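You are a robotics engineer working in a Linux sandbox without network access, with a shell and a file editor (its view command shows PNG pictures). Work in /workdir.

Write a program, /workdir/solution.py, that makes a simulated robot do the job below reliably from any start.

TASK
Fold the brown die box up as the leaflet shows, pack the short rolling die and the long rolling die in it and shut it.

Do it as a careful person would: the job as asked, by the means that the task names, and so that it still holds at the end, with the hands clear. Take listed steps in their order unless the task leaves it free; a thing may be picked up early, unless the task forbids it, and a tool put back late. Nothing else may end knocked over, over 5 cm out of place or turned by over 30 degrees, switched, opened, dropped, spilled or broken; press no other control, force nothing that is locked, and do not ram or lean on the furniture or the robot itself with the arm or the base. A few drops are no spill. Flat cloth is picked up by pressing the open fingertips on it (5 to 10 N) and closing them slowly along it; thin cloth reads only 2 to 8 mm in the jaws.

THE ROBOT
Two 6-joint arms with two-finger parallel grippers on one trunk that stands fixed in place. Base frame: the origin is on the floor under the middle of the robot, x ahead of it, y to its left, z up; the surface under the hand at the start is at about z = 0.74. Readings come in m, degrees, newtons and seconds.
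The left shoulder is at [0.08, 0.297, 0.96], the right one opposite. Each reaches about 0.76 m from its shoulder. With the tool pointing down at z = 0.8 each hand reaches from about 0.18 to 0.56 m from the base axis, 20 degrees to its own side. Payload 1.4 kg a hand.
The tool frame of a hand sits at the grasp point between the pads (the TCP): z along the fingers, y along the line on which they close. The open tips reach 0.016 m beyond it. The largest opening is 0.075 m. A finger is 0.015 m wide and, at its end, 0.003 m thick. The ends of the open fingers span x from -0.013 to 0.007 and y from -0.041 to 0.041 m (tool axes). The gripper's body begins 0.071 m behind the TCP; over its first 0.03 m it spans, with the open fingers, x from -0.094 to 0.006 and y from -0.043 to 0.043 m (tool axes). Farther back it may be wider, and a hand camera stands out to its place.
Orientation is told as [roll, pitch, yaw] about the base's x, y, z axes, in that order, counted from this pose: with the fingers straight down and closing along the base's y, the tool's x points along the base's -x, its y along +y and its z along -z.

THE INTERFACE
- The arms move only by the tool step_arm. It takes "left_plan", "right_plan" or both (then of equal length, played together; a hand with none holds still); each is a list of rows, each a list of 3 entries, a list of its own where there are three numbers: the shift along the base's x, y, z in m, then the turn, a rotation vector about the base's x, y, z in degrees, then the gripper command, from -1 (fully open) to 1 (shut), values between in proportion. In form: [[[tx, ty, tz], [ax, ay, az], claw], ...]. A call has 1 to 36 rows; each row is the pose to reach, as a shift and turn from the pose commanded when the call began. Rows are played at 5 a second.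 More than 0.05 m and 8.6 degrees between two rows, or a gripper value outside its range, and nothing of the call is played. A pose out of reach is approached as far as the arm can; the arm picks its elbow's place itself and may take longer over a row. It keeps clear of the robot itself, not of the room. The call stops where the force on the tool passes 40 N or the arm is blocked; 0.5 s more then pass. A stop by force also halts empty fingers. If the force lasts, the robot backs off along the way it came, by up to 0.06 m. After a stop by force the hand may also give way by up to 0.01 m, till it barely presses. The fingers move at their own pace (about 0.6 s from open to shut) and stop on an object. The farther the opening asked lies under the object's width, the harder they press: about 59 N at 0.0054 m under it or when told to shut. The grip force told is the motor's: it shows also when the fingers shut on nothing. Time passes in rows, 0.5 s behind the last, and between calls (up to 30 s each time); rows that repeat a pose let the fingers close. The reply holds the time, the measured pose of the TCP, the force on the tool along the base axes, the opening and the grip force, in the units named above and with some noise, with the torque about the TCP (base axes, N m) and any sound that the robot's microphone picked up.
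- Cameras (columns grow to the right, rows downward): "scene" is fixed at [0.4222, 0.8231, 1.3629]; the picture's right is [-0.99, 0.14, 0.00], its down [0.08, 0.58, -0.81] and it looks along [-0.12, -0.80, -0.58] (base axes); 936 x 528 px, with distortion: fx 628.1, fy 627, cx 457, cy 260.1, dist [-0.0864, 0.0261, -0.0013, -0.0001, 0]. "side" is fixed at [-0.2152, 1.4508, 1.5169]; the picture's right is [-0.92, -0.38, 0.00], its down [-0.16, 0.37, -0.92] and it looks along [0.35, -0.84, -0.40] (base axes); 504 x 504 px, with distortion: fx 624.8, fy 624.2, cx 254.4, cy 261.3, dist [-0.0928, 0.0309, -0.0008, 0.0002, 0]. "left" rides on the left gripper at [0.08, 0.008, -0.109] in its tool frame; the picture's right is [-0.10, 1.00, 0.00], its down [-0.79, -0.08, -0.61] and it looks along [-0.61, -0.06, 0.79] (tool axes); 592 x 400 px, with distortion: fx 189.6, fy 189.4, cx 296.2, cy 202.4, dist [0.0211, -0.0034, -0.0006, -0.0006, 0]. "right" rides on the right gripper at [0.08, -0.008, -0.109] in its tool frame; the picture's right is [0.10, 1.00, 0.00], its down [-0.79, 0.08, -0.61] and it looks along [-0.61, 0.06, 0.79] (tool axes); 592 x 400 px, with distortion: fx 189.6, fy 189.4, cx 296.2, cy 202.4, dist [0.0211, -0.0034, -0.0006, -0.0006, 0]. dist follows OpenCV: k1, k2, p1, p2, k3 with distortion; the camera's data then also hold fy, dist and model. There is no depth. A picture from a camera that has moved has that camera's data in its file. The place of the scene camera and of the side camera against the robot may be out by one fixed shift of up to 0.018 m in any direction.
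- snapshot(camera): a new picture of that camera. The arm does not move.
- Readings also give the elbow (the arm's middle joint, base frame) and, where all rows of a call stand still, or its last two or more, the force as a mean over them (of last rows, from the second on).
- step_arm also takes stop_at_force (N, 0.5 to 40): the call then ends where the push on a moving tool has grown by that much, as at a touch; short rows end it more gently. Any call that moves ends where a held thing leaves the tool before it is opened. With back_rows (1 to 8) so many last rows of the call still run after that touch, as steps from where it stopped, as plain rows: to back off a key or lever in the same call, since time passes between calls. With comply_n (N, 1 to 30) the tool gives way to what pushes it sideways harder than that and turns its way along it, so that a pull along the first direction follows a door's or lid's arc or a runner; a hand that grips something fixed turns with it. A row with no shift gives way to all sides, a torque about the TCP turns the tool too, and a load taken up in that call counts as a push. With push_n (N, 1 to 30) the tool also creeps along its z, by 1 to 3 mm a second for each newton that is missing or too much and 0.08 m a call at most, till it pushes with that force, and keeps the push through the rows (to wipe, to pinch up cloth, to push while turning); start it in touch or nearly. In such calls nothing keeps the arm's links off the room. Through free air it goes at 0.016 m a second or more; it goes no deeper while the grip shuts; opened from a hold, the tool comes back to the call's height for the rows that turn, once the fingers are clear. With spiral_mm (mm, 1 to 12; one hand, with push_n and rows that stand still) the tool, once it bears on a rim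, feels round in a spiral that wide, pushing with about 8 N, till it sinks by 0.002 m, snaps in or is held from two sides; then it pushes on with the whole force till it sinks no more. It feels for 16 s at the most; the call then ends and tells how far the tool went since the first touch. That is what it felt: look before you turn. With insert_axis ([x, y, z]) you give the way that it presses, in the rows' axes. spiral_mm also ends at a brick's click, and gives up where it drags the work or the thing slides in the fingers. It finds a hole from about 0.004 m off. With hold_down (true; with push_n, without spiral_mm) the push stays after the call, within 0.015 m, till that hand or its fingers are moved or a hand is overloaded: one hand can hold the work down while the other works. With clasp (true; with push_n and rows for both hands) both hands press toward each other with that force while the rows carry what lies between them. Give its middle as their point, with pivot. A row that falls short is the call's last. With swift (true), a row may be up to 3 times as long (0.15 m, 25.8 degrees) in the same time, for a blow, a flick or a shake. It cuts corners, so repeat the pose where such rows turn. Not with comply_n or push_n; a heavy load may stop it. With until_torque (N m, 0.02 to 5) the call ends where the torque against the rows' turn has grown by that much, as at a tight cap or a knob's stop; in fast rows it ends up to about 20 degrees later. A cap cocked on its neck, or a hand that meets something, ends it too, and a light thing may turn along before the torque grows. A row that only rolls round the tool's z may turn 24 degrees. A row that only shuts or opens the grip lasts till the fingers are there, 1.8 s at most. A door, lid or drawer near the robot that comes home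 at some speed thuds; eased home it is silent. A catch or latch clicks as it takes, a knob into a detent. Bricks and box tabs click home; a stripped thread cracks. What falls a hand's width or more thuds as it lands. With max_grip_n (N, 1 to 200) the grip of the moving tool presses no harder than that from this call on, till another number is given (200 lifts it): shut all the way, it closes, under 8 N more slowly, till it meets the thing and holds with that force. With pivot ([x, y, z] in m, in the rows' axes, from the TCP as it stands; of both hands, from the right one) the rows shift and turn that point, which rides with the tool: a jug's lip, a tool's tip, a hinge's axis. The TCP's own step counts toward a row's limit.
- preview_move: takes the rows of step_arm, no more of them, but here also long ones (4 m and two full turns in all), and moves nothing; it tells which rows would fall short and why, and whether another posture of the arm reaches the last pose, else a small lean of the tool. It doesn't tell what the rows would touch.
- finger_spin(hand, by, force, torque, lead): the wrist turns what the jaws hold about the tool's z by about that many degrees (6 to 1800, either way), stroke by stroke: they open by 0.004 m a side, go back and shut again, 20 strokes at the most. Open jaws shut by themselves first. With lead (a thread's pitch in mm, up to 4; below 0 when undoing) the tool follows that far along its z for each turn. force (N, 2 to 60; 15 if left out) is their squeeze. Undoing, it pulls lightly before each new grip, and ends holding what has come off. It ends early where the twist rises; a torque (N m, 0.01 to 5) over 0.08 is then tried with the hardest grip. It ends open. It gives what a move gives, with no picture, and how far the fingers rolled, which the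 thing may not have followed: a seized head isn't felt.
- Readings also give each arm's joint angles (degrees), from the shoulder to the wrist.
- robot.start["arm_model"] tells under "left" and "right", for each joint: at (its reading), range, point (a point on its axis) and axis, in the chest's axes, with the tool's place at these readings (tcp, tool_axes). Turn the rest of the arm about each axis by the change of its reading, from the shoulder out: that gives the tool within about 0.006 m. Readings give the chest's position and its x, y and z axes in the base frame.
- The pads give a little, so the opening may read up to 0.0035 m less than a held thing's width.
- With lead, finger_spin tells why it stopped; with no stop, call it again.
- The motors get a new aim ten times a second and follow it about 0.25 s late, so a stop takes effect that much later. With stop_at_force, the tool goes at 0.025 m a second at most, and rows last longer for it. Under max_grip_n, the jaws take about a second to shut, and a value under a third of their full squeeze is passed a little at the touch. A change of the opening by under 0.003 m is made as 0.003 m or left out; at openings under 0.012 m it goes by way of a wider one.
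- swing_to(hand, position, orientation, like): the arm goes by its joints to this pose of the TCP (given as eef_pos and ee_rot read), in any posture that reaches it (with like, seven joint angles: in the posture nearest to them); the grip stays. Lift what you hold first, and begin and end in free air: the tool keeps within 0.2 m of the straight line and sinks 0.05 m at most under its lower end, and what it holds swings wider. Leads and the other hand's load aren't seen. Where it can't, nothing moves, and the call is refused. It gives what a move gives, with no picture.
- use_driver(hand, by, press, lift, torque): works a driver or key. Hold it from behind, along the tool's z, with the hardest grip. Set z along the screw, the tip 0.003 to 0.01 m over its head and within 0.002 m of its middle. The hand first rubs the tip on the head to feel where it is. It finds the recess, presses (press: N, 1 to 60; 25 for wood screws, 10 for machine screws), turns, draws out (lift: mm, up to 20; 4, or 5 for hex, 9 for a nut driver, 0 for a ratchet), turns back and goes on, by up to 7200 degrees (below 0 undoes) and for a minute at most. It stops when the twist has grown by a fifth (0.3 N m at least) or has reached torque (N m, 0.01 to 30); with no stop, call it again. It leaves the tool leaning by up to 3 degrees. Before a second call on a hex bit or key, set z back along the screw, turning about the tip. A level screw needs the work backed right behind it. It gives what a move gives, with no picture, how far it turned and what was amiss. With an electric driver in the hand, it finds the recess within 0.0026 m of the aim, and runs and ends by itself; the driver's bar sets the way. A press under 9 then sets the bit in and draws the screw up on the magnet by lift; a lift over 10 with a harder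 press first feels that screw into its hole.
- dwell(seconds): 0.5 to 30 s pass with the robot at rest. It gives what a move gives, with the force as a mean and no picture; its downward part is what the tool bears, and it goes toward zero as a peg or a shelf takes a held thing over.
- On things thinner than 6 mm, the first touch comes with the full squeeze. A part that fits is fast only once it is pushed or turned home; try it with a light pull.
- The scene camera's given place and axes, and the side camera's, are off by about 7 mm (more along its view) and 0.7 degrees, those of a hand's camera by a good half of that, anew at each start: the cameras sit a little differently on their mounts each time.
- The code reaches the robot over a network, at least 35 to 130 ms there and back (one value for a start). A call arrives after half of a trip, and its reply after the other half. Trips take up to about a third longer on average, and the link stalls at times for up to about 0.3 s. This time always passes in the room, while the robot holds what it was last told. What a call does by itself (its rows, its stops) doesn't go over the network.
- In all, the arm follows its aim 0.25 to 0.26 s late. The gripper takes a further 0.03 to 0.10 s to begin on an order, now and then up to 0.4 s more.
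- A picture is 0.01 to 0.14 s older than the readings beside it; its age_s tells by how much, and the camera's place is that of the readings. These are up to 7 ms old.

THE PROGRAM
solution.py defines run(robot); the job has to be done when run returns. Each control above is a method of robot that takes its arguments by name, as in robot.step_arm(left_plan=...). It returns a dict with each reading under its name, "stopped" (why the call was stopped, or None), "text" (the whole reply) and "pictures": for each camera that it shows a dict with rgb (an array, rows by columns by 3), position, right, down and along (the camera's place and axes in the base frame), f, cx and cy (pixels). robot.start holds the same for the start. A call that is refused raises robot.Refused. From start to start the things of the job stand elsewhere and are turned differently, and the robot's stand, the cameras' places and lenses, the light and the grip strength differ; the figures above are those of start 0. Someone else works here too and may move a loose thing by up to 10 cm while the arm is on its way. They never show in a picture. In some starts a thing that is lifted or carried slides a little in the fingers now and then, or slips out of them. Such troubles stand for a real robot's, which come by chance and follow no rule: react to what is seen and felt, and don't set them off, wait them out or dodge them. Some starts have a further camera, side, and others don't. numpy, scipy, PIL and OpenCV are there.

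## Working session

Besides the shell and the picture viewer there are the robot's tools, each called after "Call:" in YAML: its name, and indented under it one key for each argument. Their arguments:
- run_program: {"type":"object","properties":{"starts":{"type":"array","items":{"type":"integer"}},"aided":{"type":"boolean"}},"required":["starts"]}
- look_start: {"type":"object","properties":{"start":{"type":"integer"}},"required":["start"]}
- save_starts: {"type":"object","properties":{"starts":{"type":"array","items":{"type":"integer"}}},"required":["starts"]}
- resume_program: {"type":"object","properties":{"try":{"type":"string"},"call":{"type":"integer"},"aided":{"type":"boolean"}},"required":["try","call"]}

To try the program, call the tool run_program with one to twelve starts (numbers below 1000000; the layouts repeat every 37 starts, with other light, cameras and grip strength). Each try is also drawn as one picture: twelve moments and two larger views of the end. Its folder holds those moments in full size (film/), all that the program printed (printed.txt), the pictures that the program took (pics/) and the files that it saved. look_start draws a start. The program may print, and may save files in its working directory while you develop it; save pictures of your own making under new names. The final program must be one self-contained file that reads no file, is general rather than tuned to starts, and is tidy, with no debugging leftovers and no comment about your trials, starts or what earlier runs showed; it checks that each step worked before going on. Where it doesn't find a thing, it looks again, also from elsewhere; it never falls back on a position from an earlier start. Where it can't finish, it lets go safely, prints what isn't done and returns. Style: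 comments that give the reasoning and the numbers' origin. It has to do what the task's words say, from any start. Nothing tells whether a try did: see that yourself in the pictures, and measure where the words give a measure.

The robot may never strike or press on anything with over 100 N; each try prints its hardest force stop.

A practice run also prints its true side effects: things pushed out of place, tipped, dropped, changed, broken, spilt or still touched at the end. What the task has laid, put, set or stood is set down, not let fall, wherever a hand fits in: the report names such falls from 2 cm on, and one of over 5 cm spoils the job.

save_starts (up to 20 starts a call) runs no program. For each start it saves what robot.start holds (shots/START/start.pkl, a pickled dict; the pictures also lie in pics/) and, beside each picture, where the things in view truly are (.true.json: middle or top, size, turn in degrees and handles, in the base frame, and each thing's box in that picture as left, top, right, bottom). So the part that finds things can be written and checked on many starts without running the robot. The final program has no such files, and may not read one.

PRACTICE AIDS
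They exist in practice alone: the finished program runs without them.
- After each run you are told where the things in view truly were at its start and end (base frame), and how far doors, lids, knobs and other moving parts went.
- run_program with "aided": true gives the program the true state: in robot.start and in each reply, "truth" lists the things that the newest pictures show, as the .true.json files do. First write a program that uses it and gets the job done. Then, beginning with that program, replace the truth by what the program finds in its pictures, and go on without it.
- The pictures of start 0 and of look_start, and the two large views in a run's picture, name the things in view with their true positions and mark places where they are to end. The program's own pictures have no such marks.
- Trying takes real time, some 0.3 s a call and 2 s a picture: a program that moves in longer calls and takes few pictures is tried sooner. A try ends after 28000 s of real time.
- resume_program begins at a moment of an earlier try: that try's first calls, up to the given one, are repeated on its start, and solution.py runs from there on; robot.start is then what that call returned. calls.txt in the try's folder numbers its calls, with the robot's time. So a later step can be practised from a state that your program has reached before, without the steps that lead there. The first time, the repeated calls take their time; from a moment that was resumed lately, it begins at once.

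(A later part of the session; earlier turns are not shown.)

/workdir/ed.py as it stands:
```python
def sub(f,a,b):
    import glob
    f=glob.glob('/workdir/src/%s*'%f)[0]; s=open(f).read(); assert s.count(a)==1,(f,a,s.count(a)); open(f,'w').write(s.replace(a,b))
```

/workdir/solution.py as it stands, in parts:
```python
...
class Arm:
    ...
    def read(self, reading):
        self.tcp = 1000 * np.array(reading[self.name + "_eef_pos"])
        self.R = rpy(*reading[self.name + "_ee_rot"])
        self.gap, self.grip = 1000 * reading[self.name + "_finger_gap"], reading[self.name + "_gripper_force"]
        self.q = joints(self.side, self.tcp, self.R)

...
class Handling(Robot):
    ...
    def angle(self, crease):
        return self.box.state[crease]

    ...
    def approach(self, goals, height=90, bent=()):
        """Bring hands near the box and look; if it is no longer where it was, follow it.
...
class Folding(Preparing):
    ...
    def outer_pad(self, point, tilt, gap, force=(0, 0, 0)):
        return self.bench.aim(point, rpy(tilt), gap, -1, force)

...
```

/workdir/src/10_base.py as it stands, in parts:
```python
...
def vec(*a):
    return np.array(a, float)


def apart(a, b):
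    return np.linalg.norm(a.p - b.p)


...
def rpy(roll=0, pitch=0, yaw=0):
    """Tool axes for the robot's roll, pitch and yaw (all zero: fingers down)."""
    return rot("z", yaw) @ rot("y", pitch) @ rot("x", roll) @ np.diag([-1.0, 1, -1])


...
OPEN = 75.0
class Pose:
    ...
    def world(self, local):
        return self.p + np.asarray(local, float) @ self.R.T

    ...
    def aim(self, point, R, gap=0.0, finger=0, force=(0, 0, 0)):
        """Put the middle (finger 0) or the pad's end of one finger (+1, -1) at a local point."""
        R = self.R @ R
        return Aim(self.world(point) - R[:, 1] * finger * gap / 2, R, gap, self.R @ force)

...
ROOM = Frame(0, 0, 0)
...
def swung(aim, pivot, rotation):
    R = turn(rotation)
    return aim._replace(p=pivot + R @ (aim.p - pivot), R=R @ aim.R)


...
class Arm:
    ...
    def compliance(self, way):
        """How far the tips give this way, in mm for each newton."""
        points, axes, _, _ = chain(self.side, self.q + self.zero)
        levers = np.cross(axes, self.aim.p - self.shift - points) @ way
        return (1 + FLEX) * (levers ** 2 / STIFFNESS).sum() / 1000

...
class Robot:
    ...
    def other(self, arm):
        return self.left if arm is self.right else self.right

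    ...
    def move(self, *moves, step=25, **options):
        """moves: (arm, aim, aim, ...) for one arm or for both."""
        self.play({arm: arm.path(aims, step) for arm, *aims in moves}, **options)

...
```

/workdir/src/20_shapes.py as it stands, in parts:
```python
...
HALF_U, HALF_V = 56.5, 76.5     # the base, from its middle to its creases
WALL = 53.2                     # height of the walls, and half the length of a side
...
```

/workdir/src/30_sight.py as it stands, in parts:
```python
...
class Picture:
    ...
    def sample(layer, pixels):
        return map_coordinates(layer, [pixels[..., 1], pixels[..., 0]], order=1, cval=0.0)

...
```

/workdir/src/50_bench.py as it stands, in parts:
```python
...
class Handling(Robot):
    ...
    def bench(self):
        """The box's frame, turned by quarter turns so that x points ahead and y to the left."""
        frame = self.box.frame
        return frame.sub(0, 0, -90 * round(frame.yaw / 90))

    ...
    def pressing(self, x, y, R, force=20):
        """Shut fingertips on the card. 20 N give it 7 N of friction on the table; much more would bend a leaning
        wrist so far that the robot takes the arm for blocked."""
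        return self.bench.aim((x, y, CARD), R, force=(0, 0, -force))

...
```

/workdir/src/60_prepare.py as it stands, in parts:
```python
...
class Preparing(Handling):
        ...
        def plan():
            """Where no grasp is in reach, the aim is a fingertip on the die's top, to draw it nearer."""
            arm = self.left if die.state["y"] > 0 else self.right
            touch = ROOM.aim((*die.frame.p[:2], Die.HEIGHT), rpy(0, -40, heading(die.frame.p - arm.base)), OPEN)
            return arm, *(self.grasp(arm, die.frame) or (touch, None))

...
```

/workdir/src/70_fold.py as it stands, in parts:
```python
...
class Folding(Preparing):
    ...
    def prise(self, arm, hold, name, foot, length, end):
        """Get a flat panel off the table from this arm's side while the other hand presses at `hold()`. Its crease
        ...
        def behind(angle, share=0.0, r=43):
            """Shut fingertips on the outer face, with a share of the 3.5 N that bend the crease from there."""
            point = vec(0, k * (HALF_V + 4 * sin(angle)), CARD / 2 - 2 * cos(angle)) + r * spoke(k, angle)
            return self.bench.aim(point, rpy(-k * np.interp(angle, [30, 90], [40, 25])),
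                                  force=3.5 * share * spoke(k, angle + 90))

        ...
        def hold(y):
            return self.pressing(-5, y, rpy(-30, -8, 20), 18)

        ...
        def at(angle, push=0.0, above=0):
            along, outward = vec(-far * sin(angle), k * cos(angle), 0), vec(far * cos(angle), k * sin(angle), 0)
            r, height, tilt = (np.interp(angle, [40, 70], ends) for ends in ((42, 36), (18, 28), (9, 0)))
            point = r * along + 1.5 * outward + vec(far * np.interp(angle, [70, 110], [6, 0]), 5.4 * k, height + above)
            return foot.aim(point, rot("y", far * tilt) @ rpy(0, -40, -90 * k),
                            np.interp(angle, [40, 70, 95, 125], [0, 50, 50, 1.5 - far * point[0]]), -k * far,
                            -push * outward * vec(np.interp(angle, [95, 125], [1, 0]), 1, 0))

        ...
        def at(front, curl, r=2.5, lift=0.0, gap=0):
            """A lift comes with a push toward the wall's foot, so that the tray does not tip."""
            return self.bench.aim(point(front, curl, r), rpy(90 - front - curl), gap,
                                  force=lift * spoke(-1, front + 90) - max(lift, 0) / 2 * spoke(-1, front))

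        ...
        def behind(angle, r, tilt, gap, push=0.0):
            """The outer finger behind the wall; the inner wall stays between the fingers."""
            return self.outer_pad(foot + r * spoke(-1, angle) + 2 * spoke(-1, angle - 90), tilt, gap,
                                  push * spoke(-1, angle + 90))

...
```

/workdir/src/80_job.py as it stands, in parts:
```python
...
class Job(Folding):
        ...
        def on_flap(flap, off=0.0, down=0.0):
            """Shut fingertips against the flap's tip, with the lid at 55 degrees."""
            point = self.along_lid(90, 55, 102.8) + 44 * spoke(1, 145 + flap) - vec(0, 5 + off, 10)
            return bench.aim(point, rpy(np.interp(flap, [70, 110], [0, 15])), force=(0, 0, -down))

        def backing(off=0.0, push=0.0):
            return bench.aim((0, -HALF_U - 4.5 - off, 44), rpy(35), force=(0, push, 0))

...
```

```bash
cd /workdir; cat src/30_sight.py
```

```text
# --------------------------------------------------------------------- sight

LEVELS = np.arange(256.0)
LIGHT = np.where(LEVELS < 11, LEVELS / 3295, ((LEVELS / 255 + 0.055) / 1.055) ** 2.4)   # of each level, by sRGB
GREEN = vec(-0.8, -0.35)    # the table's tint without a cast: the logarithms of its red and blue over its green


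def balanced(rgb):
    """A camera's colour cast can make steel, or even the table, look like card. But it shifts all tints alike,
    and any picture holds much of two that lie a known step apart: the table's green and the robot's grey."""
    light = LIGHT[cv2.resize(rgb, None, fx=0.25, fy=0.25, interpolation=cv2.INTER_AREA)].reshape(-1, 3) + 1e-4
    tints, step = np.log(light[:, ::2] / light[:, 1:2]), 0.05
    bins = np.arange(-4, 4, step)
    counts = cv2.GaussianBlur(np.histogram2d(*tints.T, (bins, bins))[0], (0, 0), 1.5)
    pairs = counts * np.roll(counts, np.round(GREEN / step).astype(int), (0, 1))
    peak = bins[list(np.unravel_index(pairs.argmax(), pairs.shape))] + step / 2
    table = np.median(np.vstack([peak, tints[abs(tints - peak).max(1) < 0.15]]), axis=0)
    r, g, b = (np.interp(LIGHT * gain, LIGHT, LEVELS)[rgb[..., i]]
               for i, gain in enumerate(np.insert(np.exp(GREEN - table), 1, 1)))
    # Where red was burnt out, blue still tells card from grey.
    r = np.maximum(r, (rgb[..., 0] > 250) * g * np.where(b < 0.79 * g, 1.17, 0.97))
    return np.dstack([r, g, b]).astype(np.float32)


class Picture:
    """One picture, sorted by colour into table, card and the rest."""

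    def __init__(self, data):
        self.p = 1000 * np.array(data["position"])
        self.C = np.array([data["right"], data["down"], data["along"]]).T
        self.K = np.array([[data["f"], 0, data["cx"]], [0, data.get("fy", data["f"]), data["cy"]], [0, 0, 1]])
        self.dist = np.array(data.get("dist", np.zeros(5)), float)
        self.arm = self.q = self.plan = None
        rgb = balanced(np.ascontiguousarray(data["rgb"], np.uint8)) + 1
        self.light = cv2.GaussianBlur(rgb[..., 1], (0, 0), 0.5)
        # Zero on card and on its dark cut edges alike, and linear, so that blur does not shift an edge.
        self.green = cv2.GaussianBlur(rgb[..., 1] - 0.87 * rgb[..., 0], (0, 0), 0.7)
        r, g, b = np.moveaxis(cv2.GaussianBlur(rgb, (0, 0), 0.9), 2, 0)
        hue, warmth = (g - r) / (g + r), (g - b) / (g + b)
        # The table's hue is about 0.2, that of grey things 0 and that of card -0.07; card lacks blue.
        self.table = ((hue > 0.1) & (warmth > -0.02) & (g > 30)).astype(np.float32)
        self.card = ((hue < -0.02) & (hue > -0.2) & (warmth > 0.07) & (warmth < 0.3) & (g > 40)).astype(np.float32)

    def place(self, pose):
        (self.p, self.C), self.plan = pose, None

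    def project(self, points, pose=None):
        p, C = pose or (self.p, self.C)
        d = (points - p) @ C
        x, y = np.moveaxis(np.clip(d[..., :2] / np.maximum(d[..., 2:], 1e-3), -2.2, 2.2), -1, 0)
        k1, k2, p1, p2, _ = self.dist
        r2 = x * x + y * y
        k = 1 + r2 * (k1 + r2 * k2)
        return np.stack([x * k + 2 * p1 * x * y + p2 * (r2 + 2 * x * x),
                         y * k + 2 * p2 * x * y + p1 * (r2 + 2 * y * y)], -1) * self.K.diagonal()[:2] + self.K[:2, 2]

    @staticmethod
    def sample(layer, pixels):
        return map_coordinates(layer, [pixels[..., 1], pixels[..., 0]], order=1, cval=0.0)

    def shadow(self, points):
        """Where the sight lines through these points meet the table."""
        drop = np.maximum(self.p[2] - points[..., 2:], 10)
        return self.p[:2] + (points[..., :2] - self.p[:2]) * (self.p[2] - TABLE) / drop

    def outline(self, thing, spacing=4.0):
        """Points where the thing should stand out against the table, as weights of its corners, and
        for each a direction along its edge that has the table on the right."""
        solids = thing.solids()
        corners = np.vstack(solids)
        flat = self.shadow(corners)
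        starts = np.cumsum([0] + [len(s) for s in solids])
        rings = [a + cv2.convexHull(flat[a:b].astype(np.float32), returnPoints=False).ravel()
                 for a, b in zip(starts, starts[1:])]
        first, second = np.concatenate(rings), np.concatenate([np.roll(ring, -1) for ring in rings])
        along = flat[second] - flat[first]
        out = along[:, ::-1] * [1, -1] / (np.linalg.norm(along, axis=1)[:, None] + 1e-9)
        counts = (np.linalg.norm(corners[second] - corners[first], axis=1) / spacing - 0.7).astype(int)
        edge = np.repeat(np.arange(len(first)), counts)
        t = np.concatenate([(np.arange(n) + 0.9) / (n + 0.8) for n in counts])
        weights = np.eye(len(corners))[first[edge]] * (1 - t)[:, None] + np.eye(len(corners))[second[edge]] * t[:, None]
        points, keep = weights @ corners, True
        for beyond in 0.3, 3, 6:
            probe = self.shadow(points) + beyond * out[edge]
            depth = probe @ out.T - (flat[first] * out).sum(1)
            keep &= np.maximum.reduceat(depth, np.cumsum([0] + [len(r) for r in rings[:-1]]), axis=1).min(1) > 0
        keep &= (points[:, 2] < self.p[2] - 30) & ((points - self.p) @ self.C[:, 2] > 40)
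        return weights[keep], (corners[second] - corners[first])[edge][keep]

    def edges(self, thing, reach):
        """Look up to `reach` pixels across the outline for the step into green.
        Gives corner weights, edge normals and the edge's pixels."""
        weights, along = self.outline(thing)
        points = weights @ np.vstack(thing.solids())
        pixels = self.project(points)
        tangent = self.project(points + 0.01 * along) - pixels
        normal = tangent[:, ::-1] * [-1, 1] / (np.linalg.norm(tangent, axis=1)[:, None] + 1e-9)
        offsets = np.arange(-reach - 1, reach + 1.1, 0.5)
        profile = self.sample(self.green, pixels[:, None] + offsets[:, None] * normal[:, None])
        slope = profile[:, 2:] - profile[:, :-2]
        i, k = np.arange(len(points)), slope[:, 1:-1].argmax(1) + 1
        a, b, c = slope[i, k - 1], slope[i, k], slope[i, k + 1]
        found = pixels + normal * (offsets[k + 1] + 0.25 * np.clip((a - c) / (a - 2 * b + c - 1e-9), -1, 1))[:, None]
        inside = ((pixels > 6) & (pixels < np.array(self.green.shape[::-1]) - 6)).all(1)
        good = (inside & (b >= np.maximum(a, c)) & (b > 0.15 * self.sample(self.green, found + 3 * normal))
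                & (self.sample(self.table, found + 2.5 * normal) > 0.7) & (self.sample(self.table, found + 4 * normal) > 0.7))
        good &= np.max([self.sample(self.card, found - d * normal) for d in (2, 3.5, 5, 7)], axis=0) > 0.7
        return weights[good], normal[good], found[good]

    def spread_out(self, layer, height=0.0, unseen=0.0):
        """A layer of the picture as it falls on the grid at this height over the table."""
        grid = GRID + vec(0, 0, height)
        pixels = self.project(grid).astype(np.float32)
        pixels[(grid - self.p) @ self.C[:, 2] < 20] = -9
        return cv2.remap(layer, pixels, None, cv2.INTER_LINEAR, borderValue=unseen)

    def from_above(self):
        """On the grid: 1 where card is seen, -1 where the table is, else 0."""
        if self.plan is None:
            self.plan = self.spread_out(self.card - self.table)
        return self.plan

    def stencil(self, thing):
        """The grid cells that the thing hides from this camera."""
        return cells(self.shadow(solid) for solid in thing.solids())

    def score(self, thing):
        return float(self.from_above()[self.stencil(thing) > 0].sum())

    def dies(self):
        """Oblongs of a die's size that are neither table nor card. A die's flanks mirror what it lies on,
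        so it is its top that shows."""
        steel = self.spread_out(1 - self.card - self.table, Die.HEIGHT, 1) > 0.5
        steel = cv2.morphologyEx(steel.astype(np.uint8), cv2.MORPH_OPEN, disc(5))
        count, blobs, sizes, _ = cv2.connectedComponentsWithStats(steel)
        found = []
        for i in range(1, count):
            area = sizes[i, cv2.CC_STAT_AREA] * CELL ** 2
            if 1100 < area < 4200:
                points = GRID[blobs == i][:, :2]
                variances, axes = np.linalg.eigh(np.cov(points.T))
                width, length = np.sqrt(12 * variances)
                if 22 < width < 45 and 52 < length < 105 and area > 0.93 * width * length:
                    found.append(Die(*points.mean(0), heading(axes[:, 1]), length))
        return found

    def tip_error(self):
        """Where the camera truly sits against the open fingertips, less where it is told to; None if unclear."""
        p, C = self.arm.mount
        tips, seen = vec((5, -39, 16), (5, 39, 16)), []    # the corners that the camera sees as their points
        across, down = np.arange(-14, 14, 0.25), np.arange(-14, 20, 0.25)
        for x, y in self.project(tips, (p, C)):
            patch = self.sample(self.light, np.stack(np.meshgrid(x + across, y + down), -1))
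            finger, ground = np.percentile(patch[-24:], 15), np.percentile(patch[:48], 30)
            _, blobs = cv2.connectedComponents((patch < (finger + ground) / 2).astype(np.uint8))
            if ground < 1.5 * finger or not blobs[-1].any():
                return None
            mask = blobs == np.bincount(blobs[-1][blobs[-1] > 0]).argmax()
            top = np.argmax(mask.sum(1) >= 4)
            if not 0 < top < len(down) - 8:
                return None
            seen.append((x + across[mask[top + 8]].mean(), y + down[top]))
        best = least_squares(lambda e: (self.project(tips, (p + e, C)) - seen).ravel(), np.zeros(3))
        return best.x if abs(best.fun).max() < 1.5 else None


CELL = 2.5
GRID = np.stack(np.broadcast_arrays(np.arange(-50, 1000, CELL), np.arange(-650, 750, CELL)[:, None], TABLE), -1)


def cells(outlines):
    """The grid cells inside any of these convex outlines."""
    mask = np.zeros(GRID.shape[:2], np.uint8)
    for outline in outlines:
        corners = np.clip((outline[:, :2] - GRID[0, 0, :2]) / CELL, -999, 999)
        cv2.fillConvexPoly(mask, cv2.convexHull((16 * corners).astype(np.int32)), 1, shift=4)
    return mask


def disc(radius):
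    return cv2.getStructuringElement(cv2.MORPH_ELLIPSE, (2 * int(radius / CELL) + 1,) * 2)


def distance_from(mask):
    """A function that tells how far a point is from the nearest cell of the mask."""
    distances = CELL * cv2.distanceTransform((mask == 0).astype(np.uint8), cv2.DIST_L2, 5)
    return lambda p: float(Picture.sample(distances, (p[None, :2] - GRID[0, 0, :2]) / CELL)[0])


def search(pictures, box, yaws, reach):
    """The place within `reach` mm, and the turn, at which the box covers the most card and the least table."""
    best, n = (-np.inf, box), int(reach / CELL)
    maps = [np.pad(picture.from_above(), n) for picture in pictures]
    for yaw in yaws:
        trial, scores = box.but({"yaw": yaw}), np.zeros((2 * n + 1,) * 2, np.float32)
        for picture, plan in zip(pictures, maps):
            mask = picture.stencil(trial).astype(np.float32)
            x, y, w, h = cv2.boundingRect(mask.astype(np.uint8))
            if w:
                scores += cv2.matchTemplate(plan[y:y + h + 2 * n, x:x + w + 2 * n], mask[y:y + h, x:x + w], cv2.TM_CCORR)
        _, score, _, (i, j) = cv2.minMaxLoc(scores)
        if score > best[0]:
            best = score, trial.but({"x": box.state["x"] + CELL * (i - n), "y": box.state["y"] + CELL * (j - n)})
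    return best[1]


Fit = namedtuple("Fit", "thing points strays weight")
NOISE = 0.8     # pixels for each edge point: four times their scatter, since neighbours err together


def fit(pictures, thing, spread, slack, reaches=(10, 6, 4, 2, 2)):
    """Lay the thing's outline on the pictures' edges.

    spread: the entries of its state that may change, and by about how much. slack: how far each camera
    may be off (mm, degrees); the pictures' poses are corrected. The result holds the thing, the numbers
    of edge points that fit and that do not, and the information matrix."""
    names, n = list(spread), len(spread)
    prior = np.r_[list(spread.values()), np.tile(np.repeat(slack, 3), len(pictures))]
    starts = [(picture.p, picture.C) for picture in pictures]

    def unpack(x):
        return (thing.but({name: thing.state[name] + e for name, e in zip(names, x)}),
                [displaced(start, e) for start, e in zip(starts, x[n:].reshape(-1, 6))])

    def misses(x):
        trial, poses = unpack(x)
        corners = np.vstack(trial.solids())
        return np.concatenate([((picture.project(weights @ corners, pose) - found) * normal).sum(1)
                               for picture, pose, (weights, normal, found) in zip(pictures, poses, edges)])

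    x = np.zeros(len(prior))
    for reach in reaches:
        edges = [picture.edges(unpack(x)[0], reach) for picture in pictures]
        miss = misses(x)
        J = np.stack([(misses(x + 1e-3 * e) - miss) * 1e3 for e in np.eye(len(x))], 1)
        step, weight = 0, np.ones(len(miss))
        for _ in range(6):
            H = J.T * weight @ J / NOISE ** 2 + np.diag(prior ** -2.0)
            step = -np.linalg.solve(H, J.T * weight @ miss / NOISE ** 2 + x / prior ** 2)
            weight = 1 / (1 + (4 * (miss + J @ step) / reach) ** 2)
        x = x + step
        for picture, pose in zip(pictures, unpack(x)[1]):
            picture.place(pose)
    close = abs(misses(x)) < 0.9
    return Fit(unpack(x)[0], close.sum(), (~close).sum(), H)


FOCUS = 150.0   # a camera's error is told for the point this far ahead of it: about where the fingertips are


def displaced(pose, error):
    p, C = pose
    turned = turn(error[3:]) @ C
    return p + error[:3] + FOCUS * (C - turned)[:, 2], turned


def displacement(pose, other):
    return np.r_[other[0] - pose[0] + FOCUS * (other[1] - pose[1])[:, 2], rotvec(other[1] @ pose[1].T)]
```

```bash
cd /workdir && cat src/60_prepare.py
```

```text
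# ------------------------------------------------------------ making ready

# Views of the flat blank for each hand: from its middle ahead and to the hand's own side, height, roll, pitch, yaw.
# They turn every joint well each way; the second lot lies near the poses in which the hands will fold.
FIRST_VIEWS = (-20, 40, 150, -15, -10, 20), (0, 0, 120, 0, -30, -75), (20, 20, 130, 15, 0, -25)
SECOND_VIEWS = (0, 90, 110, -30, 0, 0), (-40, 20, 110, 10, -15, -100), (-80, -30, 130, 0, -35, -45), (20, 40, 100, 25, 0, 0)
# Where the box stands for each fold: in the hand's reach, clear of the other arm, the trunk and the leaflet.
STANDS = {"right front ear": Frame(380, 20, 72), "left front ear": BENCH,
          "right back ear": Frame(403, 0, 104), "left back ear": Frame(403, 0, 104), "back": Frame(390, 0, 95),
          "left wing": Frame(455, 0, 102), "right wing": Frame(410, 10, 138), "flap": Frame(390, 0, 100)}


class Preparing(Handling):
    """Finds the things, calibrates, clears the bench and lays the blank straight."""

    def __init__(self, link):
        super().__init__(link)
        self.dies = []          # the short one first
        self.free = None        # the cells in which the table is known to be bare
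        self.place = None       # where the blank is to lie while its sides are folded

    def find_blank(self):
        """Gives the pictures that it took."""
        self.withdraw(*self.arms)
        pictures = [self.eyes.take(arm) for arm in (*self.arms, None)]
        self.box = search(pictures, Box(420, 50, 0), np.arange(0, 360, 6), 300)
        expect(max(picture.score(self.box) / (picture.stencil(self.box).sum() + 1) for picture in pictures) > 0.45,
               "the blank is not seen")
        return pictures

    def survey(self, views):
        """Calibrate on the blank where it lies; gives the pictures, with their cameras' corrected poses."""
        eyes, known = self.eyes, len(self.eyes.sightings)
        pictures = self.find_blank()
        blank, middle, first = self.box, self.box.frame.world((40, 0, 0)), pictures[-1]
        eyes.places.append(vec(*(blank.state[name] for name in ("x", "y", "yaw"))))
        for arm in self.arms:
            k = arm.side
            for ahead, aside, height, roll, pitch, yaw in views:
                # Not so far that the hand could meet what stands behind the blank, and nearer if out of reach.
                wanted, near = vec(min(middle[0] + ahead, 440), k * max(k * middle[1] + aside, -60), height), vec(330, 200 * k, height)
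                aims = [ROOM.aim(wanted + t * (near - wanted), rpy(k * roll, pitch, k * yaw), OPEN) for t in np.linspace(0, 1, 11)]
                aim = next((aim for aim in aims if arm.suits(aim, 8)), None)
                if aim is not None:
                    self.travel((arm, aim))
                    pictures.append(eyes.take(arm))
            self.withdraw(arm)
        pictures.append(eyes.take())
        before, after = (search([picture], blank, blank.state["yaw"] + np.arange(-30, 31, 2), 130).frame
                         for picture in (first, pictures[-1]))
        expect(apart(before, after) < 7 and abs(before.yaw - after.yaw) < 3, "the blank has been moved")
        seen = [picture.arm for picture in pictures[3:] if eyes.sight(picture, blank)]
        if min(map(seen.count, self.arms)) < 2:
            del eyes.sightings[known:]
            raise Trouble("the hands' cameras do not see the blank clearly")
        self.box = eyes.calibrate()
        for picture in pictures:
            picture.place(eyes.pose(picture.arm, picture.q))
        return pictures

    def take_stock(self):
        """Find the blank, the dies and the bare table, and choose where to work."""
        pictures = self.survey(FIRST_VIEWS)
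        for more in self.sweep():
            pictures += more
            found = [die for picture in pictures for die in picture.dies() if self.within_bounds(die)]
            groups = sorted(([other for other in found if apart(other.frame, die.frame) < 25] for die in found), key=len)
            groups = groups[-1:] + [group for group in groups if apart(group[0].frame, groups[-1][0].frame) > 55][-1:]
            if len(groups) == 2 and len(groups[1]) > 1:
                break
        expect(len(groups) == 2, "two dies are not seen")
        self.dies = sorted((sorted(group, key=lambda die: die.state["length"])[len(group) // 2] for group in groups),
                           key=lambda die: die.state["length"])
        # The leaflet shows boxes too, so only green counts as bare, and what the blank and the dies cover.
        bare = np.max([picture.spread_out(picture.table) > 0.5 for picture in pictures], axis=0).astype(np.uint8)
        bare |= cv2.dilate(cells(solid for thing in (self.box, *self.dies) for solid in thing.solids()), disc(20))
        self.free = cv2.morphologyEx(bare, cv2.MORPH_CLOSE, disc(15))
        self.place = self.choose_place()

    @staticmethod
    def within_bounds(die):
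        return 150 < die.state["x"] < 750 and abs(die.state["y"]) < 640

    def sweep(self):
        """Yields more and more pictures of the table, from other places each time."""
        yield []
        for x, y, yaw in (360, 150, -30), (380, 400, 20), (280, 250, 80):
            for arm in self.arms:
                self.travel((arm, ROOM.aim((x, y * arm.side, 200), rpy(0, -10, yaw * arm.side), OPEN)), height=200)
                picture = self.eyes.take(arm)
                self.withdraw(arm)
                yield [picture]

    def choose_place(self):
        """The lid points ahead or at the robot, so that each side lies under one hand. The blank keeps off what
        stands on the table, and may hang over the near edge as long as its middle is borne."""
        def cost(place):
            blank = self.box.at(place)
            standing = cv2.dilate(cells(blank.solids()), disc(25)) & (GRID[..., 0] > 480)
            borne = cells([place.world([(u, v, 0) for u in (-HALF_U, HALF_U) for v in (-150, 150)])])
            return (((standing | borne) > self.free).sum() + apart(place, Frame(395, 40, 0))
                    + 10 * max(0, abs(wrap(place.yaw - self.box.state["yaw"])) - 90))

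        return min((Frame(x, y, yaw) for x in (380, 395, 410) for y in (40, 60, 80) for yaw in (0, 180)), key=cost)

    @staticmethod
    def over(frame, lean):
        """The aim to take or leave a die. The tool leans only about the line on which the fingers close."""
        return frame.aim((0, 0, 6), rpy(0, -lean), OPEN)

    @staticmethod
    def reaches(arm, aim):
        return arm.suits(aim) and arm.suits(up(aim, 70))

    def grasp(self, arm, frame):
        """The most upright aim that takes a die across its width, and its lean; None if there is none in reach."""
        out = heading(frame.p - arm.base)
        turns = sorted((frame, frame.sub(0, 0, 180)), key=lambda turned: abs(wrap(turned.yaw - out)))
        return next(((self.over(turned, lean), lean) for lean in (0, 10, -10, 20, -20, 30, -30, 40) for turned in turns
                     if self.reaches(arm, self.over(turned, lean))), None)

    def follow(self, die, arm):
        """Find the die again, by this hand's camera if it can; gives how far it is from where it was."""
        def looks():
            yield [self.eyes.take(arm)]
            self.withdraw(arm)
            yield [self.eyes.take(camera) for camera in (*self.arms, None)]
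            yield from self.sweep()

        for pictures in looks():
            found = [seen for picture in pictures for seen in picture.dies() if self.within_bounds(seen)
                     and all(other is die or apart(seen.frame, other.frame) > 25 for other in self.dies)]
            if found:
                seen, before = min(found, key=lambda seen: apart(seen.frame, die.frame)), die.frame
                die.state = die.at(seen.frame).state
                return apart(seen.frame, before) + abs(wrap(2 * (seen.state["yaw"] - before.yaw))) / 2
        raise Trouble("a die is not seen")

    def contains(self, die):
        return self.angle("front") > 80 and (abs(self.box.frame.local(die.frame.p)[:2]) < (HALF_U, HALF_V)).all()

    def pick(self, die):
        """Look at the die from close by, take it and lift it; gives the arm and the tool's lean."""
        def plan():
            """Where no grasp is in reach, the aim is a fingertip on the die's top, to draw it nearer."""
            arm = self.left if die.state["y"] > 0 else self.right
            touch = ROOM.aim((*die.frame.p[:2], Die.HEIGHT), rpy(0, -40, heading(die.frame.p - arm.base)), OPEN)
            return arm, *(self.grasp(arm, die.frame) or (touch, None))

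        def hover(height):
            goal = arm.raised(up(aim, height), 0)
            self.travel((arm, goal), height=self.overhead() if apart(arm.aim, goal) > 100 else height)

        for _ in range(6):
            arm, aim, lean = plan()
            self.withdraw(self.other(arm))
            hover(60)
            off = self.follow(die, arm)
            expect(not self.contains(die), "the die has got into the box")
            if off > 20 or plan()[0] is not arm:
                continue
            arm, aim, lean = plan()
            hover(40)
            if lean is not None:
                self.clamp(arm, aim, thick=Die.WIDTH + 0.5)
                self.load = arm, arm.aim
                self.move((arm, up(arm.aim, 30)), step=10)
                self.check_grip(arm, Die.WIDTH + 0.5)
                return arm, lean
            # A fingertip grips steel better than the table does.
            way, touch = rot("z", heading(arm.base - aim.p))[:, 0], aim._replace(gap=0)
            pull = touch._replace(p=touch.p + 80 * way, force=4 * way - vec(0, 0, 8))
            self.move((arm, up(touch, 30), touch, touch._replace(force=vec(0, 0, -8)), pull._replace(p=touch.p), pull,
                       up(pull, 0), up(pull, 50)), step=8)
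            die.state = die.at(Frame(*pull.p[:2], die.state["yaw"])).state
        raise Trouble("a die cannot be taken")

    def sweeping(self):
        """A function that tells how near the blank, or a hand that works on it, will yet come to a point."""
        frames = self.box.frame.toward(self.place, 8) + self.place.toward(BENCH, 10) + list(STANDS.values())
        # The hands come down to the table ahead of the front wall and behind the flap.
        hands = BENCH.world([(u, v, 0) for u in (-270, 360) for v in (-100, 90)])
        return distance_from(cells([hands] + [solid for frame in frames for solid in self.box.at(frame).solids()]))

    def clear_away(self, index):
        die = self.dies[index]
        if self.sweeping()(die.frame.p) < 55:
            self.put_aside(die, *self.pick(die))

    def put_aside(self, die, arm, lean):
        """Lay the die that this hand holds on bare table, out of the way and in easy reach."""
        clearance, room = self.sweeping(), distance_from((self.free == 0) | cells(self.box.solids()))
        other = next(other for other in self.dies if other is not die)

        def merit(spot):
            # A die's corners lie 42 mm from its middle, and the gripper's body juts out 94 mm ahead of it.
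            margin = min(clearance(spot.p) - 60, 2 * (room(spot.p) - 60), room(spot.p + vec(70, 0, 0)) - 50,
                         apart(spot, other.frame) - 110, 10)
            return margin - 0.03 * apart(spot, Frame(340, 420 * arm.side, 0))

        spots = sorted((Frame(x, y * arm.side, 0) for x in range(260, 561, 20) for y in range(100, 601, 20)), key=merit)
        spot = next(spot for spot in spots[::-1] if all(self.reaches(arm, self.over(spot, a)) for a in (0, lean)))
        aim = self.over(spot, lean)._replace(gap=0)
        self.travel((arm, up(aim, 25)), height=35)
        self.check_grip(arm, Die.WIDTH + 0.5)
        self.lay(arm, aim)
        die.state = die.at(spot).state

    def straighten(self):
        """Drag the blank to its place with a fingertip of each hand, and calibrate there."""
        for _ in range(4):
            self.withdraw(*self.arms)
            self.look(*self.arms)
            start, swing = self.box.frame, wrap(self.place.yaw - self.box.state["yaw"])
            if apart(start, self.place) < 25 and abs(swing) < 12:
                self.survey(SECOND_VIEWS)
                return
            # The arms' give takes up about 8 degrees of the turn.
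            goal, rows = self.place.sub(0, 0, np.clip(swing, -8, 8)), {}
            for arm in self.arms:
                # Half way through the turn the fingertips are abreast; near the trunk they keep to the far part
                # of the card. Card slides on the table at 0.45 of the push.
                spot = rot("z", -start.yaw - swing / 2) @ vec(np.clip(370 - start.p[0], 0, 55), 90 * arm.side, CARD)
                points = np.array([frame.world(spot) for frame in start.toward(goal, 12)])
                rows[arm] = [arm.raised(Aim(p, rpy(-10 * arm.side), 0, None), 0)._replace(
                    force=8 * (0.45 * way / np.linalg.norm(way) - vec(0, 0, 1)))
                    for p, way in zip(points, np.gradient(points, axis=0))]
            self.travel(*[(arm, arm.raised(up(aims[0], 40), 0)) for arm, aims in rows.items()])
            down = vec(0, 0, -8)
            self.move(*[(arm, up(aims[0], 0), aims[0]._replace(force=down), *aims, aims[-1]._replace(force=down),
                         up(aims[-1], 0), up(aims[-1], 40)) for arm, aims in rows.items()], step=8)
            self.box = self.box.at(self.place)
        raise Trouble("the blank does not follow the fingertips")
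```

```bash
cd /workdir && python3 mk.py final && awk 'length>120{print FILENAME":"FNR": "length}' src/[0-9]*.py | wc -l; awk 'length>120{print FILENAME":"FNR":"$0}' src/[0-9]*.py; python3 -m pyflakes solution.py 2>&1 | head; wc -l solution.py
```

```text
16
src/10_base.py:392:            pushes = [push + miss / arm.compliance(way) for push, miss, (arm, _, way, _, _) in zip(pushes, short, moves)]
src/30_sight.py:106:                & (self.sample(self.table, found + 2.5 * normal) > 0.7) & (self.sample(self.table, found + 4 * normal) > 0.7))
src/30_sight.py:200:                scores += cv2.matchTemplate(plan[y:y + h + 2 * n, x:x + w + 2 * n], mask[y:y + h, x:x + w], cv2.TM_CCORR)
src/60_prepare.py:6:SECOND_VIEWS = (0, 90, 110, -30, 0, 0), (-40, 20, 110, 10, -15, -100), (-80, -30, 130, 0, -35, -45), (20, 40, 100, 25, 0, 0)
src/60_prepare.py:41:                wanted, near = vec(min(middle[0] + ahead, 440), k * max(k * middle[1] + aside, -60), height), vec(330, 200 * k, height)
src/60_prepare.py:42:                aims = [ROOM.aim(wanted + t * (near - wanted), rpy(k * roll, pitch, k * yaw), OPEN) for t in np.linspace(0, 1, 11)]
src/60_prepare.py:67:            groups = sorted(([other for other in found if apart(other.frame, die.frame) < 25] for die in found), key=len)
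src/70_fold.py:11:        lies `foot` from the middle of the base; it is lifted to the angle `end` and comes to rest at some 20 degrees."""
src/70_fold.py:120:        self.move((arm, at(-25), *[at(a, np.interp(a, [0, 20, 90], [0, 3, 2])) for a in np.linspace(-15, 152, 24)]), step=6)
src/70_fold.py:132:        self.prise(self.right, lambda: self.pressing(0, -HALF_U - 18, rpy(0, -43, -90), 15), "top", HALF_U + WALL, 56, 52)
src/70_fold.py:136:        """A point of the card that far beyond the front wall's top crease, with the wall raised and that crease bent."""
src/70_fold.py:164:            self.move((arm, *[at(a, curl, r, 4) for a, curl in zip(np.linspace(8, 53, 7), np.linspace(*curls, 7))]), step=6)
src/70_fold.py:210:                                         np.interp(a - low, [4, 29], [0, 4])) for a in np.linspace(low, 87, 12)]), step=6)
src/70_fold.py:283:        self.move((self.right, swung(level, self.bench.world((0, -58, 0)), 7 * self.bench.R[:, 0])), (arm, at(3, 225)), step=6)
src/70_fold.py:320:        self.move((arm, *[at(a, low=1) for a in np.linspace(144, 92, 5)], at(92, 30, low=1), at(92, 30, 70, 1)), step=10)
src/80_job.py:75:        self.move((helper, backing(10), backing()._replace(p=before.p + bench.R @ vec(0, -10, -15)), before, on_flap(flap)),
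python3.13: No module named pyflakes
1808 solution.py
```

```bash
cd /workdir && python3 - <<'E'
from ed import sub
sub('10','''            pushes = [push + miss / arm.compliance(way) for push, miss, (arm, _, way, _, _) in zip(pushes, short, moves)]''',
'''            pushes = [push + miss / arm.compliance(way)
                      for push, miss, (arm, _, way, _, _) in zip(pushes, short, moves)]''')
sub('30','''        good = (inside & (b >= np.maximum(a, c)) & (b > 0.15 * self.sample(self.green, found + 3 * normal))
                & (self.sample(self.table, found + 2.5 * normal) > 0.7) & (self.sample(self.table, found + 4 * normal) > 0.7))
''','''        good = inside & (b >= np.maximum(a, c)) & (b > 0.15 * self.sample(self.green, found + 3 * normal))
        good &= np.min([self.sample(self.table, found + d * normal) for d in (2.5, 4)], axis=0) > 0.7
''')
sub('30','''                scores += cv2.matchTemplate(plan[y:y + h + 2 * n, x:x + w + 2 * n], mask[y:y + h, x:x + w], cv2.TM_CCORR)''',
'''                window = plan[y:y + h + 2 * n, x:x + w + 2 * n]
                scores += cv2.matchTemplate(window, mask[y:y + h, x:x + w], cv2.TM_CCORR)''')
sub('60','''SECOND_VIEWS = (0, 90, 110, -30, 0, 0), (-40, 20, 110, 10, -15, -100), (-80, -30, 130, 0, -35, -45), (20, 40, 100, 25, 0, 0)''',
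'''SECOND_VIEWS = ((0, 90, 110, -30, 0, 0), (-40, 20, 110, 10, -15, -100), (-80, -30, 130, 0, -35, -45),
                (20, 40, 100, 25, 0, 0))''')
sub('60','''                wanted, near = vec(min(middle[0] + ahead, 440), k * max(k * middle[1] + aside, -60), height), vec(330, 200 * k, height)
                aims = [ROOM.aim(wanted + t * (near - wanted), rpy(k * roll, pitch, k * yaw), OPEN) for t in np.linspace(0, 1, 11)]
''','''                wanted = vec(min(middle[0] + ahead, 440), k * max(k * middle[1] + aside, -60), height)
                aims = [ROOM.aim(point, rpy(k * roll, pitch, k * yaw), OPEN)
                        for point in np.linspace(wanted, vec(330, 200 * k, height), 11)]
''')
sub('60','''            groups = sorted(([other for other in found if apart(other.frame, die.frame) < 25] for die in found), key=len)
''','''            # A die counts once it shows at the same place in two pictures.
            groups = [[other for other in found if apart(other.frame, die.frame) < 25] for die in found]
            groups.sort(key=len)
''')
sub('70','''        """Get a flat panel off the table from this arm's side while the other hand presses at `hold()`. Its crease
        lies `foot` from the middle of the base; it is lifted to the angle `end` and comes to rest at some 20 degrees."""''',
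'''        """Get a flat panel off the table from this arm's side while the other hand presses at `hold()`. Its crease
        lies `foot` from the middle of the base; it is lifted to the angle `end` and comes to rest at about 20."""''')
sub('70','''        self.move((arm, at(-25), *[at(a, np.interp(a, [0, 20, 90], [0, 3, 2])) for a in np.linspace(-15, 152, 24)]), step=6)''',
'''        self.move((arm, at(-25), *[at(a, np.interp(a, [0, 20, 90], [0, 3, 2])) for a in np.linspace(-15, 152, 24)]),
                  step=6)''')
sub('70','''        self.prise(self.right, lambda: self.pressing(0, -HALF_U - 18, rpy(0, -43, -90), 15), "top", HALF_U + WALL, 56, 52)''',
'''        self.prise(self.right, lambda: self.pressing(0, -HALF_U - 18, rpy(0, -43, -90), 15),
                   "top", HALF_U + WALL, 56, 52)''')
sub('70','''"""A point of the card that far beyond the front wall's top crease, with the wall raised and that crease bent."""''',
'''"""A point of the card that far beyond the front wall's top crease, for these angles of wall and crease."""''')
sub('70','''            self.move((arm, *[at(a, curl, r, 4) for a, curl in zip(np.linspace(8, 53, 7), np.linspace(*curls, 7))]), step=6)''',
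'''            self.move((arm, *[at(*angles, r, 4) for angles in np.linspace((8, curls[0]), (53, curls[1]), 7)]), step=6)''')
sub('70','''        self.move((arm, *entry, *[behind(a, 44, np.interp(a, [60, 87], [40, 56]), np.interp(a, [20, 50], gaps),
                                         np.interp(a - low, [4, 29], [0, 4])) for a in np.linspace(low, 87, 12)]), step=6)
''','''        sweep = [behind(a, 44, np.interp(a, [60, 87], [40, 56]), np.interp(a, [20, 50], gaps),
                        np.interp(a - low, [4, 29], [0, 4])) for a in np.linspace(low, 87, 12)]
        self.move((arm, *entry, *sweep), step=6)
''')
sub('70','''        self.move((self.right, swung(level, self.bench.world((0, -58, 0)), 7 * self.bench.R[:, 0])), (arm, at(3, 225)), step=6)''',
'''        tipped = swung(level, self.bench.world((0, -58, 0)), 7 * self.bench.R[:, 0])
        self.move((self.right, tipped), (arm, at(3, 225)), step=6)''')
sub('70','''        self.move((arm, *[at(a, low=1) for a in np.linspace(144, 92, 5)], at(92, 30, low=1), at(92, 30, 70, 1)), step=10)''',
'''        self.move((arm, *[at(a, low=1) for a in np.linspace(144, 92, 5)], at(92, 30, low=1), at(92, 30, 70, 1)),
                  step=10)''')
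sub('80','''        self.move((helper, backing(10), backing()._replace(p=before.p + bench.R @ vec(0, -10, -15)), before, on_flap(flap)),
                  step=10)''','''        below = backing()._replace(p=before.p + bench.R @ vec(0, -10, -15))
        self.move((helper, backing(10), below, before, on_flap(flap)), step=10)''')
E
awk 'length>120{print FILENAME":"FNR":"$0}' src/[0-9]*.py; python3 mk.py && python3 dry.py 1003 1007 1018 2>&1 | cut -c1-120 | tail -5; sed -n '/def roll_front/,/def behind_back/p' src/70_fold.py
```

```text
1003 T829 ce [395.0, 40.0] 0 | 2 travel:2 c18 BODY | 2 travel:2 c16 BODY | 2 clamp:3 c15 BODY | 8 prise:24 c12 body/fing
1007 T831 ce [395.0, 40.0] 0 | 1 travel:2 c17 BODY | 1 travel:2 c14 BODY | 1 clamp:3 c14 BODY | 8 prise:24 c12 body/fing
1018 T789 ce [395.0, 40.0] 180 | 3 straighten:21 c21 BODY | 8 prise:24 c12 body/finger@6 | 11 fold_ear:30 c21 finger/bod
    def roll_front(self):
        """Raise the front wall against the ears, and roll the inner wall over them."""
        arm, foot = self.right, self.on_front(0, 0, -WALL)

        def behind(angle, r, tilt, gap, push=0.0):
            """The outer finger behind the wall; the inner wall stays between the fingers."""
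            return self.outer_pad(foot + r * spoke(-1, angle) + 2 * spoke(-1, angle - 90), tilt, gap,
                                  push * spoke(-1, angle + 90))

        def roll(curl):
            """The inner finger comes over the inner wall's edge and draws it down, bending the two creases above
            it by so much together; the first takes most of that. The outer finger stays well below the wall's top."""
            point = (self.on_front(89, min(0.85 * curl, 90), 6.8) + CARD / 2 * spoke(-1, curl)
                     + np.interp(curl, [45, 100], [32, 39]) * spoke(-1, 89 + curl))
            width = point[1] + HALF_U + 2
            tilt = max(0, heading((width, point[2] - np.interp(curl, [80, 105], [38, 28]))))
            force = 0, np.interp(curl, [60, 100], [2.5, 1.5]), -np.interp(curl, [55, 70, 90, 120, 140], [0, 5, 8, 8, 5])
            return self.bench.aim(point, rpy(tilt), width / cos(tilt), 1, force)

        if self.angle("front") < 41:
            # The fingers open late, so as to pass over the ears.
            entry, low, gaps = [behind(39, 75, 20, 50), behind(15, 75, 40, 45)], 16, [40, 73]
        else:
            # The wall has been up before, and has sprung back half way.
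            entry, low, gaps = [behind(48, 80, 25, 73), behind(33, 70, 40, 73)], 35, [73, 73]
        sweep = [behind(a, 44, np.interp(a, [60, 87], [40, 56]), np.interp(a, [20, 50], gaps),
                        np.interp(a - low, [4, 29], [0, 4])) for a in np.linspace(low, 87, 12)]
        self.move((arm, *entry, *sweep), step=6)
        self.note({"front": 51, "top": 52, "inner": 0})
        self.move((arm, *[roll(curl) for curl in np.linspace(42, 111, 13)]), step=5)
        self.note({"inner": 30})
        # The sides lean outward a little, so the ears' corners stand above the wall. If the inner wall gets to lie
        # on them, friction holds them there until it slopes by some 30 degrees, which takes up to 25 N.
        if arm.where().p[2] > arm.aim.p[2] + 5:
            expect(self.strive((arm, arm.aim, vec(0, 0, -1), 0, 19), tries=5)[0] < 6, "the inner wall jams on the ears")
        self.move((arm, *[roll(curl) for curl in np.linspace(117, 140, 5)]), step=5)
        self.note({"top": 56, "inner": 60})

    def lock_front(self):
        """Pinch the inner wall's tabs into their slots."""
        arm, foot = self.right, self.on_front(0, 0, -WALL)

        def pinch(height, gap, lift=0.0, push=0.0):
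            return self.outer_pad(foot + vec(0, -2, height), 0, gap, (0, push, lift))

        def ease():
            """Without a limit, a hard grip would spring wide open."""
            self.move((arm, *[up(arm.aim, 0)._replace(gap=15)] * 2), max_grip_n=8)

        # The tabs come over their slots when the wall is pinched near its foot and not pressed down.
        self.move((arm, pinch(14.5, 34, -4, 1.5), pinch(8.5, 24, -6), pinch(3.5, 22, -9), pinch(5.5, 22),
                   pinch(6.5, 14, 1), pinch(6.5, 0, 1), pinch(6.5, 0, 1)), step=4)
        self.wait(1)
        self.check_grip(arm, 3 * CARD)
        ease()
        for grip in 10, 7, 12, 7, 10, 14, 7, 10:
            if self.locked():
                break
            self.move((arm, pinch(30, 16)), step=6)
            self.move((arm, *[pinch(30, 0)] * 5), max_grip_n=grip)
            # Under a light grip the pads slide down the wall, and the inner one drags the tabs home. They fit their
            # slots only with the three plies just touching, and a grip often comes out much harder than its limit.
            if arm.grip < 30 and arm.gap < 3 * CARD + 2 and not self.locked():
                self.move((arm, pinch(30, 0, -14), pinch(6.5, 0, -21)), step=3)
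                self.move((arm, pinch(6.5, 0)), step=6)
            ease()
        self.move((arm, arm.aim._replace(gap=30), pinch(78, 30)), step=8, max_grip_n=200)

    def locked(self):
        """Each of the two tabs clicks as it goes home, and nothing else does."""
        return self.heard.count("click") >= 2

    def raise_front(self):
        if not self.locked():
            self.swivel(BENCH)
            self.approach(lambda: [(self.right, self.outer_pad(vec(-5, -HALF_U - 110, 112), 20, OPEN))], height=110,
                          bent=[("front", "top"), "inner"])
            self.hold_tray()
            if self.angle("front") < 20 or self.angle("top") + self.angle("inner") < 45:
                self.curl_front()
            self.roll_front()
            self.lock_front()
        expect(self.locked(), "the tabs have not clicked home")
        self.note({"front": 90, "top": 84, "inner": 96, "left front ear": 90, "right front ear": 90,
                   "left side": 89, "right side": 89})

    def behind_back(self, angle, r, push=0.0, tilt=56):
```

```bash
cd /workdir && python3 - <<'E'
from ed import sub
sub('70','''            self.approach(lambda: [(self.right, self.outer_pad(vec(-5, -HALF_U - 110, 112), 20, OPEN))], height=110,
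                          bent=[("front", "top"), "inner"])
''','''            self.approach(lambda: [(self.right, self.outer_pad(vec(-5, -HALF_U - 110, 112), 20, OPEN))], height=110,
                          bent=[("front", "top")] + ["inner"] * (self.angle("front") > 41))
''')
E
python3 mk.py && python3 dry.py 1003 2>&1 | cut -c1-80 | tail -2; python3 mk.py final && python3 -c "import ast;ast.parse(open('solution.py').read())" && grep -n "open(\|pickle\|truth" solution.py; cp solution.py old/final_a.py
```

```text
1003 T829 2 travel:2 c18 BODY | 2 travel:2 c16 BODY | 2 clamp:3 c15 BODY | 8 pri
208:    """One arm, with what is known of the gap between its readings and the truth."""
```

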